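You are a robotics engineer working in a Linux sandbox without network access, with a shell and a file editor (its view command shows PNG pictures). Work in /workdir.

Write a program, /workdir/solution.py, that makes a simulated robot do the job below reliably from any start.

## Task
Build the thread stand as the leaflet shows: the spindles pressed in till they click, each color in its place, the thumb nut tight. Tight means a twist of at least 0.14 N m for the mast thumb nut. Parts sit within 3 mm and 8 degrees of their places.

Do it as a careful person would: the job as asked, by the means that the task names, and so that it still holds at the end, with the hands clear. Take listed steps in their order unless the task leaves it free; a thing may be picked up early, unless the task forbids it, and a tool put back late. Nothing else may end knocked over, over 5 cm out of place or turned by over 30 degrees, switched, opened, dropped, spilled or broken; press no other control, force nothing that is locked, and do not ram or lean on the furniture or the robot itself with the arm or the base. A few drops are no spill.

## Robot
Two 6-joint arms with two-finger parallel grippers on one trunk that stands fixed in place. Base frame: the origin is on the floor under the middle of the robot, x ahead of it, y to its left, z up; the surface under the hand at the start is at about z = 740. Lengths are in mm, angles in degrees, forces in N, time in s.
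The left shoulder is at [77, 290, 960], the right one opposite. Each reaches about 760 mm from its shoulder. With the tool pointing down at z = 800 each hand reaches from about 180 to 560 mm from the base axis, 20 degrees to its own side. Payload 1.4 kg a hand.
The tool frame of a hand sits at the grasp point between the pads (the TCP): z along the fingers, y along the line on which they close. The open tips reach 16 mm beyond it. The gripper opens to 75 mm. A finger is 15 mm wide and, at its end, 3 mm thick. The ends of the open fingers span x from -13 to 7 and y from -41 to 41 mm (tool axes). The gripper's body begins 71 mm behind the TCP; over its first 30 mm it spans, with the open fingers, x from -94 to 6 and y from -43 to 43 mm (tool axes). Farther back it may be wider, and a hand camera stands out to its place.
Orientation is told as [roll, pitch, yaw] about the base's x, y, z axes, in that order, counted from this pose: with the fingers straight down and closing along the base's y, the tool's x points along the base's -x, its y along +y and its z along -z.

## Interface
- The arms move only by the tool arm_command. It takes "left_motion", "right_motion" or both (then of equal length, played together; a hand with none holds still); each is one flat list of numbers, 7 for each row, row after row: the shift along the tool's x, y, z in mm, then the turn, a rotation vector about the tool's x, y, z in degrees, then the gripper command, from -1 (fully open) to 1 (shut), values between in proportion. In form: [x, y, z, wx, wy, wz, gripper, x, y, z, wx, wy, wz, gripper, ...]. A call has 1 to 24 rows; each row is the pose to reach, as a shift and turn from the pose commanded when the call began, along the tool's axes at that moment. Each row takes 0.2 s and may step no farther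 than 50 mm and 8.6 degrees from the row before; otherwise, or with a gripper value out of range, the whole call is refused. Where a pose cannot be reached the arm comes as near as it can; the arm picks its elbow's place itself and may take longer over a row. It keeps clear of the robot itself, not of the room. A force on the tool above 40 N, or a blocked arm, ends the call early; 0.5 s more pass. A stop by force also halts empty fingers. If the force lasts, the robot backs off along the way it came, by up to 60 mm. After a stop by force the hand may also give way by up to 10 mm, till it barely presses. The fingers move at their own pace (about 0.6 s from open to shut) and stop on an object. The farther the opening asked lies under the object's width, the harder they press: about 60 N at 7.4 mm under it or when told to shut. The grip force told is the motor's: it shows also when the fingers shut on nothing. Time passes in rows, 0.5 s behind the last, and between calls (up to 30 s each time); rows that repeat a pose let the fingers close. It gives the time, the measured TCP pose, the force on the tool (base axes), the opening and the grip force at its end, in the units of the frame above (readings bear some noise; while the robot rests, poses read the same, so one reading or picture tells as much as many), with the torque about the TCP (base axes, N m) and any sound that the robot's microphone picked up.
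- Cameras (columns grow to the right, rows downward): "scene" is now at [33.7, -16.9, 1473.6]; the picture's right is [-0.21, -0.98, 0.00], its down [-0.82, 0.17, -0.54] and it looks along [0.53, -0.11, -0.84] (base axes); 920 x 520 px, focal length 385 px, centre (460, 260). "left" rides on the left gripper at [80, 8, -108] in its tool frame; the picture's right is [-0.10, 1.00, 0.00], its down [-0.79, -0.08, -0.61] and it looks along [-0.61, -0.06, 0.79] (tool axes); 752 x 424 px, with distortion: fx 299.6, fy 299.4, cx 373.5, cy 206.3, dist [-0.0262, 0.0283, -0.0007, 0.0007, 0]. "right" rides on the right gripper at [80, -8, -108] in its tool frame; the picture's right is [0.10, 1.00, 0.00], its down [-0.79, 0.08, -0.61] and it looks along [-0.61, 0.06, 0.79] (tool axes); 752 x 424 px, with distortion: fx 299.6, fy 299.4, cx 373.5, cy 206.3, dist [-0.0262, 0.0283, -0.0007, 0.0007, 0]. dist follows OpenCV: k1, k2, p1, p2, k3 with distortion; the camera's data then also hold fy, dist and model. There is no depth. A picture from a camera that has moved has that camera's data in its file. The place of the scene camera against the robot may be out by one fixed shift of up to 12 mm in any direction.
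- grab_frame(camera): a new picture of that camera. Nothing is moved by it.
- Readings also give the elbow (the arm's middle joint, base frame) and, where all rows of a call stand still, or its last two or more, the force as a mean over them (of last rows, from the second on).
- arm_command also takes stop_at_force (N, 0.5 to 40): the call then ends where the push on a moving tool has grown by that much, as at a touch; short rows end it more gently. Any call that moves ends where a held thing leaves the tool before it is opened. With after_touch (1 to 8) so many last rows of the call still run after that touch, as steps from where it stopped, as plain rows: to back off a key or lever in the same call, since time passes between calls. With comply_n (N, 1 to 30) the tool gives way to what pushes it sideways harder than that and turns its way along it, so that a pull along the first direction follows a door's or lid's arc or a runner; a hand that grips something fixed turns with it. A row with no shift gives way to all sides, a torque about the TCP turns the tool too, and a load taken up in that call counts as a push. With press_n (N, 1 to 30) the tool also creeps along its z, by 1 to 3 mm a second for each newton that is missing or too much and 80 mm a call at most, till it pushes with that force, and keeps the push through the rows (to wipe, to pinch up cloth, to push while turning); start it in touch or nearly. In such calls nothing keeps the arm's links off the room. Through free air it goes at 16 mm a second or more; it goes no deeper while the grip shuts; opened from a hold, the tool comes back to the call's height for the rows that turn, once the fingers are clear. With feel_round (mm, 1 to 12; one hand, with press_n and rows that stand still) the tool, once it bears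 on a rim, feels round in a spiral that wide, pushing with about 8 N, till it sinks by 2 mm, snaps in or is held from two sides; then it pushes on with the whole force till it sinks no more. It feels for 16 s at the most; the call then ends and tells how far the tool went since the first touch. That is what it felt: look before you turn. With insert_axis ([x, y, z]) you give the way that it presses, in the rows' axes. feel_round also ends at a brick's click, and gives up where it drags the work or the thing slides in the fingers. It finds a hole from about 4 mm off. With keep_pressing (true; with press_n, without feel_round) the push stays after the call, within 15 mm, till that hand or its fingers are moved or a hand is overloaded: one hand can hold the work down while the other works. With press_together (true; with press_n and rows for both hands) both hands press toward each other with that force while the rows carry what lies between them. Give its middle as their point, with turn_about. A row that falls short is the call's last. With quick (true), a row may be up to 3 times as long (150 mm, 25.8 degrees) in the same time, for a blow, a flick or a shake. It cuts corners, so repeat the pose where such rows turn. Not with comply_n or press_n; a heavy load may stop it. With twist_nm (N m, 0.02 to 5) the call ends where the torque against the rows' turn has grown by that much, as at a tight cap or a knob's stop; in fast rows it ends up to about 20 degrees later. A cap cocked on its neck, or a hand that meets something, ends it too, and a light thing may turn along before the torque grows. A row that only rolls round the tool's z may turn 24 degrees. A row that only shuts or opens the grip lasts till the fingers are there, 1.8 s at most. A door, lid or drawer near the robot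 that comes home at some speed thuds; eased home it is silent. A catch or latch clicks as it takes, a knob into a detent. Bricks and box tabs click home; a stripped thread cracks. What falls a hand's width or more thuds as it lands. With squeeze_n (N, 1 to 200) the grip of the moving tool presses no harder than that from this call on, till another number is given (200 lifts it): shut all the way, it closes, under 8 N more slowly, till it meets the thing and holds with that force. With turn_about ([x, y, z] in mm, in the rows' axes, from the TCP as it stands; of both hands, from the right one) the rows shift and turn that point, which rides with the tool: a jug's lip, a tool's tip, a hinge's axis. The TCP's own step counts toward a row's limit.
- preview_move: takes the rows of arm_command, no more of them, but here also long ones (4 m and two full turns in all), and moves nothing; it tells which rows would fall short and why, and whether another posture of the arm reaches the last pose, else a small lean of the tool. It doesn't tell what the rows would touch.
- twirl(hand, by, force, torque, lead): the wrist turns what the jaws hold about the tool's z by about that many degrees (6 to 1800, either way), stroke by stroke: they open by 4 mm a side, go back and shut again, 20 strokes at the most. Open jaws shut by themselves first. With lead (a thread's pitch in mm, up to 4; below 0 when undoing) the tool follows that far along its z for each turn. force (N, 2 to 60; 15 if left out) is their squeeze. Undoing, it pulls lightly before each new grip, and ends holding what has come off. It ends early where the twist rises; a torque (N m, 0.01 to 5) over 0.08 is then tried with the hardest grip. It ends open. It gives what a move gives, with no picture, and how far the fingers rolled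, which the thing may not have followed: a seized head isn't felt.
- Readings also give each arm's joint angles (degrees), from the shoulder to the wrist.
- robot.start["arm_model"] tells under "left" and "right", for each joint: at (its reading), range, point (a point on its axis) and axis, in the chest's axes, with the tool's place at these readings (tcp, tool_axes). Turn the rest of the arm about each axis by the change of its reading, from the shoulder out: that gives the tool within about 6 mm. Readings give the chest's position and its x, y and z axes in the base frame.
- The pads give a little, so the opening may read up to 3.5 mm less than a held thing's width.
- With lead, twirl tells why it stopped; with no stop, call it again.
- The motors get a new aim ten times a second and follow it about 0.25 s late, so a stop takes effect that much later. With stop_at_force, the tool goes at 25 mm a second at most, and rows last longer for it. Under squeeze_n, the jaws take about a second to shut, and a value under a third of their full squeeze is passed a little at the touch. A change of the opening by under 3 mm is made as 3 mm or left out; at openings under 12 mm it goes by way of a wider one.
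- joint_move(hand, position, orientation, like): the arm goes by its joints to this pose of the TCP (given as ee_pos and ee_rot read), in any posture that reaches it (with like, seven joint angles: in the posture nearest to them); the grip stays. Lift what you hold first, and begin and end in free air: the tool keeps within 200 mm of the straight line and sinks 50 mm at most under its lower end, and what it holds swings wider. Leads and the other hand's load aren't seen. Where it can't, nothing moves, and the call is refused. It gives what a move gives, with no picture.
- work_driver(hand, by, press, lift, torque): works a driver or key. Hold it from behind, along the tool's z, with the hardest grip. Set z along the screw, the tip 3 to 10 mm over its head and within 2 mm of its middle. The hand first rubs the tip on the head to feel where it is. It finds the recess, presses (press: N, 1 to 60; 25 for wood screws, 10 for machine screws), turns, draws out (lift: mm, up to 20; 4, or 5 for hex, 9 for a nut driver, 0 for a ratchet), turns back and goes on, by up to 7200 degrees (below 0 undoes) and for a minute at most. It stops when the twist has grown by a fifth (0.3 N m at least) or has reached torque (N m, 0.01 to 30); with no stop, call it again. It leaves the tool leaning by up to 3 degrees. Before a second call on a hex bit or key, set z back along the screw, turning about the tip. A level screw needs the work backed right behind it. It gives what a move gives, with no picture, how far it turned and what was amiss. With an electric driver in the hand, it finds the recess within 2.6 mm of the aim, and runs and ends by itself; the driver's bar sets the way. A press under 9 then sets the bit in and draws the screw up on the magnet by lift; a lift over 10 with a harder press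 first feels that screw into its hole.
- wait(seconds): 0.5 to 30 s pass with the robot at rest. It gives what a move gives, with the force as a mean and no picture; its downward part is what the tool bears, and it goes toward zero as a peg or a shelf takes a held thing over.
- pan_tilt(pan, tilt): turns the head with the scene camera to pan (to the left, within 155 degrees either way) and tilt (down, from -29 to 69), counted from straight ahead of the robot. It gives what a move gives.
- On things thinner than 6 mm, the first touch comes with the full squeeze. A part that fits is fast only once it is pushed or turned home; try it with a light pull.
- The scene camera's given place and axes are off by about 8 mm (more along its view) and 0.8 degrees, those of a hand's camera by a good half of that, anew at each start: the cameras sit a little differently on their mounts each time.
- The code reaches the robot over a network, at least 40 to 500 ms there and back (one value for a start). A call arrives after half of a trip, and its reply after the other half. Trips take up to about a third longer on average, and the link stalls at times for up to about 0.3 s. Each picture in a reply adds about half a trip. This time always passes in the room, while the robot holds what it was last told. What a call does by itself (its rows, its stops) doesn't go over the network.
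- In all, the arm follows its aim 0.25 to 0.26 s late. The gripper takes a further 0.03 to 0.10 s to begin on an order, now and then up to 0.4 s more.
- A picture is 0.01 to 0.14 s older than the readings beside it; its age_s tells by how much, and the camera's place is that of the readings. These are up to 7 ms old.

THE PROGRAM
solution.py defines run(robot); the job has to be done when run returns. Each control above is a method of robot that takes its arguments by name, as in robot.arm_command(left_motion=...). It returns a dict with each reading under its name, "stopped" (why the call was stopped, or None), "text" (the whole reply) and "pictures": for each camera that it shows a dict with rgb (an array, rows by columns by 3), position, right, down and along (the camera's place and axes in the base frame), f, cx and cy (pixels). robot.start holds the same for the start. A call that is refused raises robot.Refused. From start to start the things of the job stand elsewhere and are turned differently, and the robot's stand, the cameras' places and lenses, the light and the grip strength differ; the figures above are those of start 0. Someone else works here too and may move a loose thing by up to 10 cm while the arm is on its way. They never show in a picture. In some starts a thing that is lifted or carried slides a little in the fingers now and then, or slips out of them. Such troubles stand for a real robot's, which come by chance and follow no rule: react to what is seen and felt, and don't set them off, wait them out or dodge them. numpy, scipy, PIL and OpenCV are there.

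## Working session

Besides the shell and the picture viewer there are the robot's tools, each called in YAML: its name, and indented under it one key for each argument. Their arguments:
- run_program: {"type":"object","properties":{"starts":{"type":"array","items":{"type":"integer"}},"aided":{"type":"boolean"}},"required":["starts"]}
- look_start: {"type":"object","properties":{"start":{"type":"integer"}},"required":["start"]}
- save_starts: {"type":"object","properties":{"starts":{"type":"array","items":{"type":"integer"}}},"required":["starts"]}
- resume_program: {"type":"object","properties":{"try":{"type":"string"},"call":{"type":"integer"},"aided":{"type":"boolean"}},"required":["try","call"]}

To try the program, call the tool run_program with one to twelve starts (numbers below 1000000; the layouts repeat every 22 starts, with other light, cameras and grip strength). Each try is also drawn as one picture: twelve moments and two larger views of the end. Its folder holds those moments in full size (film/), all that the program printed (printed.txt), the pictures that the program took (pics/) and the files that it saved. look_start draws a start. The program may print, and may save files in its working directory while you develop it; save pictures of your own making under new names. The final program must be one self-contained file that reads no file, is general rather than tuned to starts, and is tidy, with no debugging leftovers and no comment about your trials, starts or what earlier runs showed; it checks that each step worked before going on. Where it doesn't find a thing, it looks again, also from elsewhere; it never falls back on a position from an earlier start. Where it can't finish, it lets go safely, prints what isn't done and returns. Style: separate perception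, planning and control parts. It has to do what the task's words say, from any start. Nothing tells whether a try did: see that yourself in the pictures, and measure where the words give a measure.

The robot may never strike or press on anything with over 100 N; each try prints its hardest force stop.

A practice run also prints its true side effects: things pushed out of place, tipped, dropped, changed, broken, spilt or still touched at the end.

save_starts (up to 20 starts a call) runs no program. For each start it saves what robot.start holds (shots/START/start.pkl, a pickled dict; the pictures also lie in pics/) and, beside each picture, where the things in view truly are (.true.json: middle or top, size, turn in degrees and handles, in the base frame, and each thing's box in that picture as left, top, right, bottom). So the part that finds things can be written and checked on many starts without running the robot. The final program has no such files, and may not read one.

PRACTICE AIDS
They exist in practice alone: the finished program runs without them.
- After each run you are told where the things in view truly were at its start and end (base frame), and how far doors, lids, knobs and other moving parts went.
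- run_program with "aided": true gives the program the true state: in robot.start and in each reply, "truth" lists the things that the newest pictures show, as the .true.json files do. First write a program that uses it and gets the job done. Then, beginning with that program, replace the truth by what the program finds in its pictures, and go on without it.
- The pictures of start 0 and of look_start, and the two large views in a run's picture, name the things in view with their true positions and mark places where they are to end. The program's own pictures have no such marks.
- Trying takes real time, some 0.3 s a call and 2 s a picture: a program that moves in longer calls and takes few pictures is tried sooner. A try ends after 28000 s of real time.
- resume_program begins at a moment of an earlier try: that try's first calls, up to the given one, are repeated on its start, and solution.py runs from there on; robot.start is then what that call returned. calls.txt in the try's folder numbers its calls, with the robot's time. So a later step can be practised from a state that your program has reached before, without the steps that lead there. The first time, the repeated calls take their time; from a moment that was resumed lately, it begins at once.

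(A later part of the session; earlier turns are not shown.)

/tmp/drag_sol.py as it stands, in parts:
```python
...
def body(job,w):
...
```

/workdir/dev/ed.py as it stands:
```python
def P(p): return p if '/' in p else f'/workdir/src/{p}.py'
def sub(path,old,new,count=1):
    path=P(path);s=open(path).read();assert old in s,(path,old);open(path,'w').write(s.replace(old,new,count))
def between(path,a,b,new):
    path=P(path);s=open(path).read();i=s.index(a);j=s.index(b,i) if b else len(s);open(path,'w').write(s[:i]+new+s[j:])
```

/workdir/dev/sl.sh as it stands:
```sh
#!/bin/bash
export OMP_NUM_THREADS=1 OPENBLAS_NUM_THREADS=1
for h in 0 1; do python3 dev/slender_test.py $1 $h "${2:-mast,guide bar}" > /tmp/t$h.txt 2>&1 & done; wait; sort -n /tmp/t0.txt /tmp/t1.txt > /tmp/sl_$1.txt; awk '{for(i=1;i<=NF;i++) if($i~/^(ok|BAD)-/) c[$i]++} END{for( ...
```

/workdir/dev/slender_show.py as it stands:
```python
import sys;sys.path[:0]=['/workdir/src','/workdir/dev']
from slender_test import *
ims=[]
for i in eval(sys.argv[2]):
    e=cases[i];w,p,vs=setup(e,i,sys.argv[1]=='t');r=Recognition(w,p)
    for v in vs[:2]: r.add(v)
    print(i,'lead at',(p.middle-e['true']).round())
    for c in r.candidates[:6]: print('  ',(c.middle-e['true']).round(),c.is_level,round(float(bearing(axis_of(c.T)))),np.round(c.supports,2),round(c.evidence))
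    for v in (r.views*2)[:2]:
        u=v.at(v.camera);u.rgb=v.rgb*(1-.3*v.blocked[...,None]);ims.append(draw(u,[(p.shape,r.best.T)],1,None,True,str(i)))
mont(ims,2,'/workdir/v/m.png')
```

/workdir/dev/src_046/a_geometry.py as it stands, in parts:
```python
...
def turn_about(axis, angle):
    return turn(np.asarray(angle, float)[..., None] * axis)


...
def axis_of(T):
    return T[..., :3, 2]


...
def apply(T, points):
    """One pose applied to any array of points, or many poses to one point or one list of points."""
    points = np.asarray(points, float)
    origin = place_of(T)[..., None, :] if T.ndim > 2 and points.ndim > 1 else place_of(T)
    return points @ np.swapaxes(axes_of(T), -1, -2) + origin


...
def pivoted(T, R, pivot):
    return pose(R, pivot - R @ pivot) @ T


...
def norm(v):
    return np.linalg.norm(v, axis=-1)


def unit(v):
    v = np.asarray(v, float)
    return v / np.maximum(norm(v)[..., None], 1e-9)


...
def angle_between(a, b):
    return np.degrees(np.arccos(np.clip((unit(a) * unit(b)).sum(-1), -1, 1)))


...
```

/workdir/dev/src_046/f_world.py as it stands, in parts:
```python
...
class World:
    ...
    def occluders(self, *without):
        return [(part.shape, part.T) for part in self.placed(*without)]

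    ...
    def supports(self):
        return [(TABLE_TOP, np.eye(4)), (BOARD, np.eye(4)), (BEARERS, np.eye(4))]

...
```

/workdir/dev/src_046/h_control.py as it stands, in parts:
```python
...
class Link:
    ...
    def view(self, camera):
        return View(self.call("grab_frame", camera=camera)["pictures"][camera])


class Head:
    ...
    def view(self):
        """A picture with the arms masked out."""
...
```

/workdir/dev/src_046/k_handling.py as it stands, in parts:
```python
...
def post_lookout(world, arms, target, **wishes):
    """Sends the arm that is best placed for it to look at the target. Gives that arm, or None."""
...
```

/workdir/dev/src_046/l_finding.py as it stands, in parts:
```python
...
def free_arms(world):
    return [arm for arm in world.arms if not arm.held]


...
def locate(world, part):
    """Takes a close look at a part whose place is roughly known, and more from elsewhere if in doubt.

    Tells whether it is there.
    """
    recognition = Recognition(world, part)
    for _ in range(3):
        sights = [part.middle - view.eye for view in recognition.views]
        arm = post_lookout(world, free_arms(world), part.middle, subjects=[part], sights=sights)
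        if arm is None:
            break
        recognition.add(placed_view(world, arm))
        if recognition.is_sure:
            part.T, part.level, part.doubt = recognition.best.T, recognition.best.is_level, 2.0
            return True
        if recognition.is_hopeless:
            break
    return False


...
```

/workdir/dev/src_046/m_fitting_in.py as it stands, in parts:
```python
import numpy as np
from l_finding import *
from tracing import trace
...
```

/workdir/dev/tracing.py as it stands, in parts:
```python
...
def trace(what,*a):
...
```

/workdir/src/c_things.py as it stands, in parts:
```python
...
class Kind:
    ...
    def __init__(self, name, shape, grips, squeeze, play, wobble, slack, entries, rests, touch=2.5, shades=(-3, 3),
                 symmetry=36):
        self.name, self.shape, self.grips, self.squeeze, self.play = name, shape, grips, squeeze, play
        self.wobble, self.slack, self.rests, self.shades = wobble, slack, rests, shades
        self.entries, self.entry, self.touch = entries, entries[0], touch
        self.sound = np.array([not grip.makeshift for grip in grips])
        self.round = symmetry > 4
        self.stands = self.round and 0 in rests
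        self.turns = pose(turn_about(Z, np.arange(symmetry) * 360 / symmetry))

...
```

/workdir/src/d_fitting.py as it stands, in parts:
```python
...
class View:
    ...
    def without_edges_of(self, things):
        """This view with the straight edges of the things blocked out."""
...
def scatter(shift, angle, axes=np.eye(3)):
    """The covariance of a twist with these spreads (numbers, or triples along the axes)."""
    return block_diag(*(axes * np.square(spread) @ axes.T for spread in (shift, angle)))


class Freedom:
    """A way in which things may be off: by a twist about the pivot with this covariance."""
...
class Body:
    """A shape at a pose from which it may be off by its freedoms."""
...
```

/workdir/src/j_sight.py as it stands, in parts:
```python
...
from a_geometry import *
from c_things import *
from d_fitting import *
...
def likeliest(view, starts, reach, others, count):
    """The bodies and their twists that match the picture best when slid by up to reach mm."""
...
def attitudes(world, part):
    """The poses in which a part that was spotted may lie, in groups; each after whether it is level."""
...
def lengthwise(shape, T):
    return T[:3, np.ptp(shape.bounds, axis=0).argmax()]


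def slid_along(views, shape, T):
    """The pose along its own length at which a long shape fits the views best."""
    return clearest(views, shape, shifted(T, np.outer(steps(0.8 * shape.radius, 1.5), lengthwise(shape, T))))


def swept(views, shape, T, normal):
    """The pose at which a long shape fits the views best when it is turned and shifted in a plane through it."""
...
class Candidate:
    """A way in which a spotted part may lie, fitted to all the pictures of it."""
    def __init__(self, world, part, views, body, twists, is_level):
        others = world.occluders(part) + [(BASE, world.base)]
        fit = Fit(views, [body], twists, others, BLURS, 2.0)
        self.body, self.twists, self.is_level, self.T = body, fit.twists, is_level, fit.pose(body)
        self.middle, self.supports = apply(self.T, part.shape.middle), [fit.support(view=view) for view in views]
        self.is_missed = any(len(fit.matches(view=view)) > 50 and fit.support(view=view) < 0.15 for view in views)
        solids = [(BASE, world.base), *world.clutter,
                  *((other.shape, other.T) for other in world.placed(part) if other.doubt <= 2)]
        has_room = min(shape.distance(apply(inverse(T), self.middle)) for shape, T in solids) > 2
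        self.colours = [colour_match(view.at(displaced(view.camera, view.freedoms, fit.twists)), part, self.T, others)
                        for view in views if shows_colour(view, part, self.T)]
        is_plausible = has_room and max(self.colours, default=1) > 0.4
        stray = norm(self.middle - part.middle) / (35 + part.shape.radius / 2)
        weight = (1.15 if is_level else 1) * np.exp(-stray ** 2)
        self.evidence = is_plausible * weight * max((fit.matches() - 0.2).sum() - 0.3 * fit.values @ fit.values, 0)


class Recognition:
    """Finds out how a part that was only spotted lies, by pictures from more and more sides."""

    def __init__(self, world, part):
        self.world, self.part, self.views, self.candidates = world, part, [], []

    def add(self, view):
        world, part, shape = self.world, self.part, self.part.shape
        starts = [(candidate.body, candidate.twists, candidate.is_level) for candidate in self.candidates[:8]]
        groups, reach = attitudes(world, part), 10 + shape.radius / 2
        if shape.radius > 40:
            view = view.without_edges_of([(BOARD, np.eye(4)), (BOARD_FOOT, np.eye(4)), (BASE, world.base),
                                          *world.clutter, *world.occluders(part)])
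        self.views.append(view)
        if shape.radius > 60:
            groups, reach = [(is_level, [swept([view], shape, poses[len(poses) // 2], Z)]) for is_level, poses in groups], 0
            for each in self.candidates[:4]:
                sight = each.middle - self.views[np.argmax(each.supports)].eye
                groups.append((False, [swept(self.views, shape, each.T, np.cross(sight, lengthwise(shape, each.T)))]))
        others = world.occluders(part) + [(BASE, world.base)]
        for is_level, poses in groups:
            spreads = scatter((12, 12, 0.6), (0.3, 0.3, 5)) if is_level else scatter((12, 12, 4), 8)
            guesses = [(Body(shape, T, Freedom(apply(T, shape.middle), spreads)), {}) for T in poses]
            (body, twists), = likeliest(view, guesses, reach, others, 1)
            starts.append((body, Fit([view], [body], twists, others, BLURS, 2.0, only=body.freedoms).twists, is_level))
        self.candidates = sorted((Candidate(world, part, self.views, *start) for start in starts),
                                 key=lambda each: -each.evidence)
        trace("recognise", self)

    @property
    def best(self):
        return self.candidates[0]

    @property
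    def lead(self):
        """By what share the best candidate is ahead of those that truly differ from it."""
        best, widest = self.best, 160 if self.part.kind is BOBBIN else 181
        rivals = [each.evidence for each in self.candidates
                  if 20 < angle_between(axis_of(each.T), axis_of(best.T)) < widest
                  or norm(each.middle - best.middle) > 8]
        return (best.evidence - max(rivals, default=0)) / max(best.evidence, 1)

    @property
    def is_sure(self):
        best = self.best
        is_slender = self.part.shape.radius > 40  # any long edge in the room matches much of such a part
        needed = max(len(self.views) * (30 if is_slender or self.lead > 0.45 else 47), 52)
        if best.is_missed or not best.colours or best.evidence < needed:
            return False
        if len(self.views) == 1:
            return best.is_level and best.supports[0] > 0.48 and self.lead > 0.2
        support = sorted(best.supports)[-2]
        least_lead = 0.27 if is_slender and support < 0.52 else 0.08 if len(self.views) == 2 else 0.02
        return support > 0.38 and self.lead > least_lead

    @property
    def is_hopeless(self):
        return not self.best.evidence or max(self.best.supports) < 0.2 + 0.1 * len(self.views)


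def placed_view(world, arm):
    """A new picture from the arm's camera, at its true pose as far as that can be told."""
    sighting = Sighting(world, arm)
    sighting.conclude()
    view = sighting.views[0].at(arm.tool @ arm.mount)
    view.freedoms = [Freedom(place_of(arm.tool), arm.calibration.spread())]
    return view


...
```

View /workdir/v/m.png

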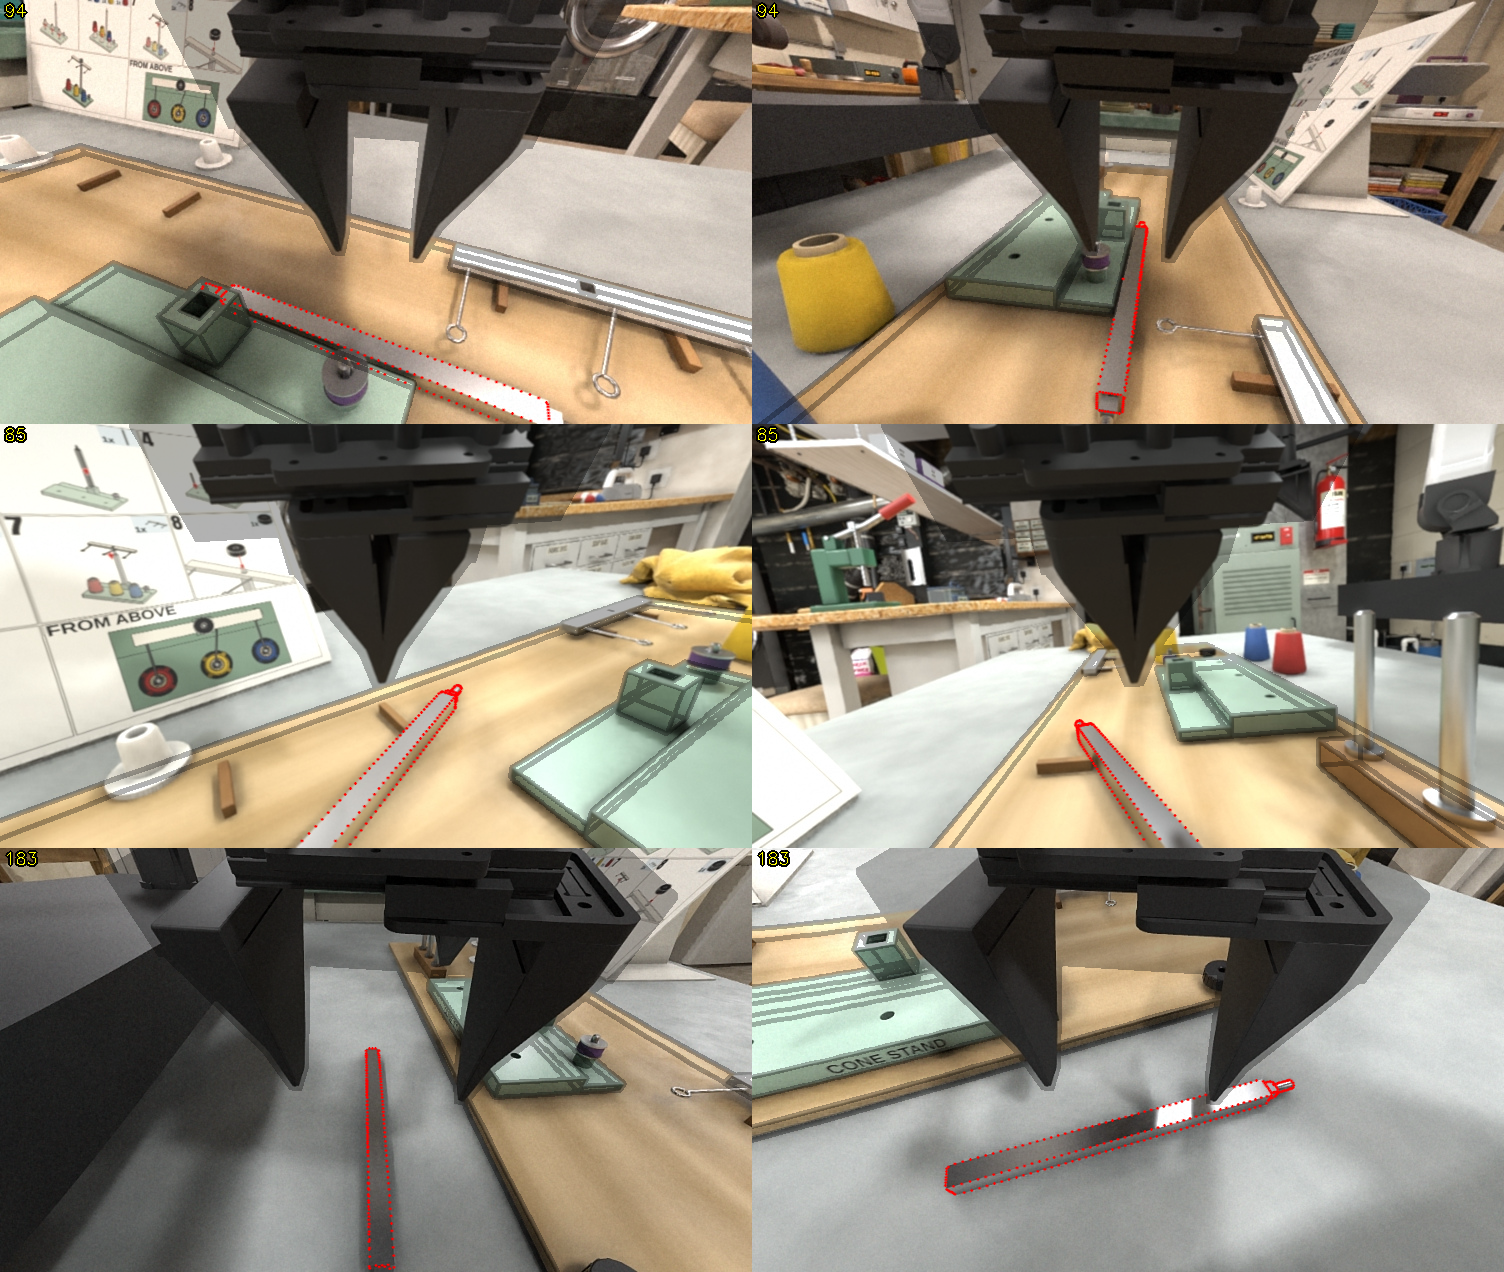

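```bash
cd /workdir && export OMP_NUM_THREADS=1 OPENBLAS_NUM_THREADS=1 && python3 - <<'E'
import sys;sys.path[:0]=['dev']
from ed import *
sub('j_sight','''        stray = norm(self.middle - part.middle) / (35 + part.shape.radius / 2)
''','''        stray = max(norm(self.middle - part.middle) - 60 * part.kind.long, 0) / (35 + part.shape.radius / 2)
''')
sub('c_things','''        self.round = symmetry > 4
''','''        self.round, self.long = symmetry > 4, shape.radius > 60
''')
between('j_sight','''class Recognition:''','''def placed_view(''','''class Recognition:
    """Finds out how a part that was only spotted lies, by pictures from more and more sides."""

    LOOKS = 3

    def __init__(self, world, part):
        self.world, self.part, self.views, self.candidates = world, part, [], []

    @property
    def focus(self):
        """Where to look next."""
        return self.part.middle

    def guesses(self, view):
        """Groups of poses to try in a new view; each after whether they are level, and how far they may be off."""
        return [(is_level, 10 + self.part.shape.radius / 2, poses) for is_level, poses in attitudes(self.world, self.part)]

    def add(self, view):
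        world, part = self.world, self.part
        others = world.occluders(part) + [(BASE, world.base)]
        starts = [(candidate.body, candidate.twists, candidate.is_level) for candidate in self.candidates[:8]]
        for is_level, reach, poses in self.guesses(view):
            spreads = scatter((12, 12, 0.6), (0.3, 0.3, 5)) if is_level else scatter((12, 12, 4), 8)
            guesses = [(Body(part.shape, T, Freedom(apply(T, part.shape.middle), spreads)), {}) for T in poses]
            (body, twists), = likeliest(view, guesses, reach, others, 1)
            starts.append((body, Fit([view], [body], twists, others, BLURS, 2.0, only=body.freedoms).twists, is_level))
        self.views.append(view)
        self.candidates = sorted((Candidate(world, part, self.views, *start) for start in starts),
                                 key=lambda each: -each.evidence)
        trace("recognise", self)

    @property
    def best(self):
        return self.candidates[0]

    @property
    def lead(self):
        """By what share the best candidate is ahead of those that truly differ from it."""
        best, widest = self.best, 160 if self.part.kind is BOBBIN else 181
        rivals = [each.evidence for each in self.candidates
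                  if 20 < angle_between(axis_of(each.T), axis_of(best.T)) < widest
                  or norm(each.middle - best.middle) > 8]
        return (best.evidence - max(rivals, default=0)) / max(best.evidence, 1)

    @property
    def is_sure(self):
        best = self.best
        is_slender = self.part.kind is SPINDLE  # any straight edge in the room matches much of it
        needed = max(len(self.views) * (30 if is_slender or self.lead > 0.45 else 47), 52)
        if best.is_missed or not best.colours or best.evidence < needed:
            return False
        if len(self.views) == 1:
            return best.is_level and best.supports[0] > 0.48 and self.lead > 0.2
        support = sorted(best.supports)[-2]
        least_lead = 0.27 if is_slender and support < 0.52 else 0.08 if len(self.views) == 2 else 0.02
        return support > 0.38 and self.lead > least_lead

    @property
    def is_hopeless(self):
        return not self.best.evidence or max(self.best.supports) < 0.2 + 0.1 * len(self.views)


class LongRecognition(Recognition):
    """The same for a long part, which any long edge resembles, and whose ends tell which way round it lies."""

    LOOKS = 5

    @property
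    def focus(self):
        if not self.views:
            return self.part.middle
        shape = self.part.shape
        return self.best.middle - (-1) ** len(self.views) * 0.6 * shape.radius * lengthwise(shape, self.best.T)

    def guesses(self, view):
        shape = self.part.shape
        guesses = [(is_level, swept([view], shape, poses[len(poses) // 2], Z))
                   for is_level, poses in attitudes(self.world, self.part)]
        for each in self.candidates[:3]:
            along, sight = lengthwise(shape, each.T), each.middle - self.views[np.argmax(each.supports)].eye
            T = swept([*self.views, view], shape, each.T, np.cross(sight, along))
            reverse = pivoted(T, turn_about(unit(np.cross(lengthwise(shape, T), Z)), 180), apply(T, shape.middle))
            guesses += [(False, T), (False, slid_along([*self.views, view], shape, reverse))]
        return [(is_level, 0, [T]) for is_level, T in guesses]

    def add(self, view):
        known = [(BOARD, np.eye(4)), (BOARD_FOOT, np.eye(4)), (BASE, self.world.base), *self.world.occluders(self.part)]
        super().add(view.without_edges_of(known))

    @property
    def is_sure(self):
        best = self.best
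        return (len(self.views) > 1 and not best.is_missed and sorted(best.supports)[-2] > 0.45
                and best.evidence > 45 * len(self.views) and self.lead * best.evidence > 15)

    @property
    def is_hopeless(self):
        return self.best.evidence < 30 * len(self.views) - 10


''')
between('l_finding','''    recognition = Recognition(world, part)''','''        if arm is None:''','''    recognition = (LongRecognition if part.kind.long else Recognition)(world, part)
    for _ in range(recognition.LOOKS):
        sights = [recognition.focus - view.eye for view in recognition.views[-2:]]
        arm = post_lookout(world, free_arms(world), recognition.focus, subjects=[part], sights=sights)
''')
sub('/workdir/dev/slender_test.py','r=Recognition(w,p)','r=(LongRecognition if p.kind.long else Recognition)(w,p)')
sub('/workdir/dev/slender_show.py','r=Recognition(w,p)','r=(LongRecognition if p.kind.long else Recognition)(w,p)')
E
dev/sl.sh t; grep -v ok-SURE /tmp/sl_t.txt;  dev/sl.sh f; grep -v hopeless /tmp/sl_f.txt | grep ", "
```

```text
ok-SURE 41
BAD-open 11
ok-open 13
30 040_start10 guid [37] ok-open [0.77] n lead 0.11 ev 131 [-1.  0. -0.] 2s
44 040_start10 mast [69] BAD-open [0.48] n lead 0.42 ev 55 [-27.  20.  10.] 1s
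61 040_start8 mast [31, 32] ok-open [0.59 0.66] L lead 0.09 ev 152 [ 1.  1. -0.] 3s
79 046_start10 mast [42, 43] ok-open [0.45 0.62] L lead 0.26 ev 164 [0. 1. 0.] 3s
82 046_start10 mast [60] ok-open [0.64] L lead 0.26 ev 93 [-1.  1.  0.] 1s
84 046_start10 mast [69] ok-open [0.67] L lead 0.17 ev 93 [ 0.  0. -0.] 1s
86 046_start103 mast [39, 40] ok-open [0.37 0.65] L lead 0.24 ev 172 [ 1. -0. -1.] 3s
88 046_start103 mast [49] ok-open [0.57] L lead 0.30 ev 98 [ 1.  0. -0.] 1s
89 046_start103 mast [53] ok-open [0.5] L lead 0.14 ev 70 [-0. -0.  0.] 1s
92 046_start108 mast [29] ok-open [0.6] L lead 0.26 ev 123 [-0. -1. -0.] 1s
93 046_start108 mast [33] ok-open [0.52] L lead 0.24 ev 73 [-0. -0.  0.] 1s
94 046_start108 mast [44, 45] BAD-open [0.7  0.62] L lead 0.05 ev 165 [ 0. 20.  0.] 4s
96 046_start108 mast [54] ok-open [0.65] L lead 0.39 ev 82 [-1.  0.  0.] 1s
98 046_start108 mast [63] ok-open [0.62] L lead 0.42 ev 124 [ 1.  1. -0.] 1s
115 046_start8 mast [68] BAD-open [0.41] n lead 0.06 ev 46 [ 5. 24.  3.] 1s
116 046_start8 mast [69] BAD-open [0.53] n lead 0.08 ev 42 [ 1. 20.  7.] 1s
121 046_start8 mast [79] BAD-open [0.5] n lead 0.24 ev 73 [-1. -7. -0.] 1s
127 046_start8 mast [94] BAD-open [0.73] L lead 0.10 ev 114 [ 8. 37. -5.] 1s
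132 046_start8 mast [104] BAD-open [0.44] n lead 0.32 ev 58 [ -3. -12.   1.] 1s
133 046_start8 mast [105] BAD-open [0.5] n lead 0.20 ev 43 [ 4. 20.  3.] 1s
150 046_start8 mast [142] BAD-open [0.45] n lead 0.16 ev 61 [ -2. -14.  -1.] 1s
151 046_start8 mast [143] BAD-open [0.47] n lead 0.09 ev 40 [-1. 17.  9.] 1s
171 046_start8 mast [191] ok-open [0.6] L lead 0.16 ev 107 [-0.  0. -0.] 1s
180 046_start8 mast [213] BAD-open [0.54] n lead 0.37 ev 67 [ 2.  6. 12.] 1s
ok-SURE 2
BAD-hopeless 75
BAD-open 19
ok-open 1
41 040_start10 mast [62, 63] BAD-open [0.43 0.66] n lead 0.29 ev 125 [ 116. -710.   35.] 3s
64 040_start8 mast [36, 37, 38] ok-SURE [0.47 0.61] L lead 0.38 ev 175 [ 0.  0. -1.] 3s
118 046_start8 mast [71, 72, 73] BAD-open [0.61 0.   0.3 ] L lead 0.04 ev 93 [-16. -71.  -5.] 7s
128 046_start8 mast [96, 97] BAD-open [0.37 0.23] n lead 0.26 ev 54 [339. 478.  16.] 4s
129 046_start8 mast [98, 99, 100] BAD-open [0.43 0.29 0.46] n lead 0.12 ev 128 [402. 553. -21.] 6s
135 046_start8 mast [107, 108] BAD-open [0.66 0.  ] L lead 0.16 ev 78 [-13. -55.  -5.] 4s
137 046_start8 mast [111, 112] BAD-open [0.43 0.29] n lead 0.41 ev 57 [ 4. 16.  0.] 4s
146 046_start8 mast [133, 134] ok-SURE [0.71 0.75] n lead 0.16 ev 206 [ 1. -0.  0.] 4s
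147 046_start8 mast [136, 137] BAD-open [0.48 0.31] n lead 0.22 ev 85 [397. 542. -19.] 3s
148 046_start8 mast [138, 139] BAD-open [0.35 0.48] n lead 0.08 ev 86 [396. 518. -22.] 3s
153 046_start8 mast [145, 146] BAD-open [0.59 0.  ] L lead 0.04 ev 73 [-13. -51.  -5.] 4s
155 046_start8 mast [149, 150] ok-open [0.49 0.36] n lead 0.29 ev 58 [ 1. -1. -0.] 3s
156 046_start8 mast [152, 153] BAD-open [0.31 0.43] n lead 0.40 ev 58 [ -28. -539.  -11.] 3s
167 046_start8 mast [177, 178] BAD-open [0.55 0.69] n lead 0.09 ev 144 [396. 498. -19.] 3s
184 046_start8 mast [223, 224] BAD-open [0.48 0.4 ] n lead 0.12 ev 92 [413. 492.   5.] 4s
185 046_start8 mast [225, 226] BAD-open [0.35 0.38] n lead 0.00 ev 69 [436. 583. -13.] 3s
```

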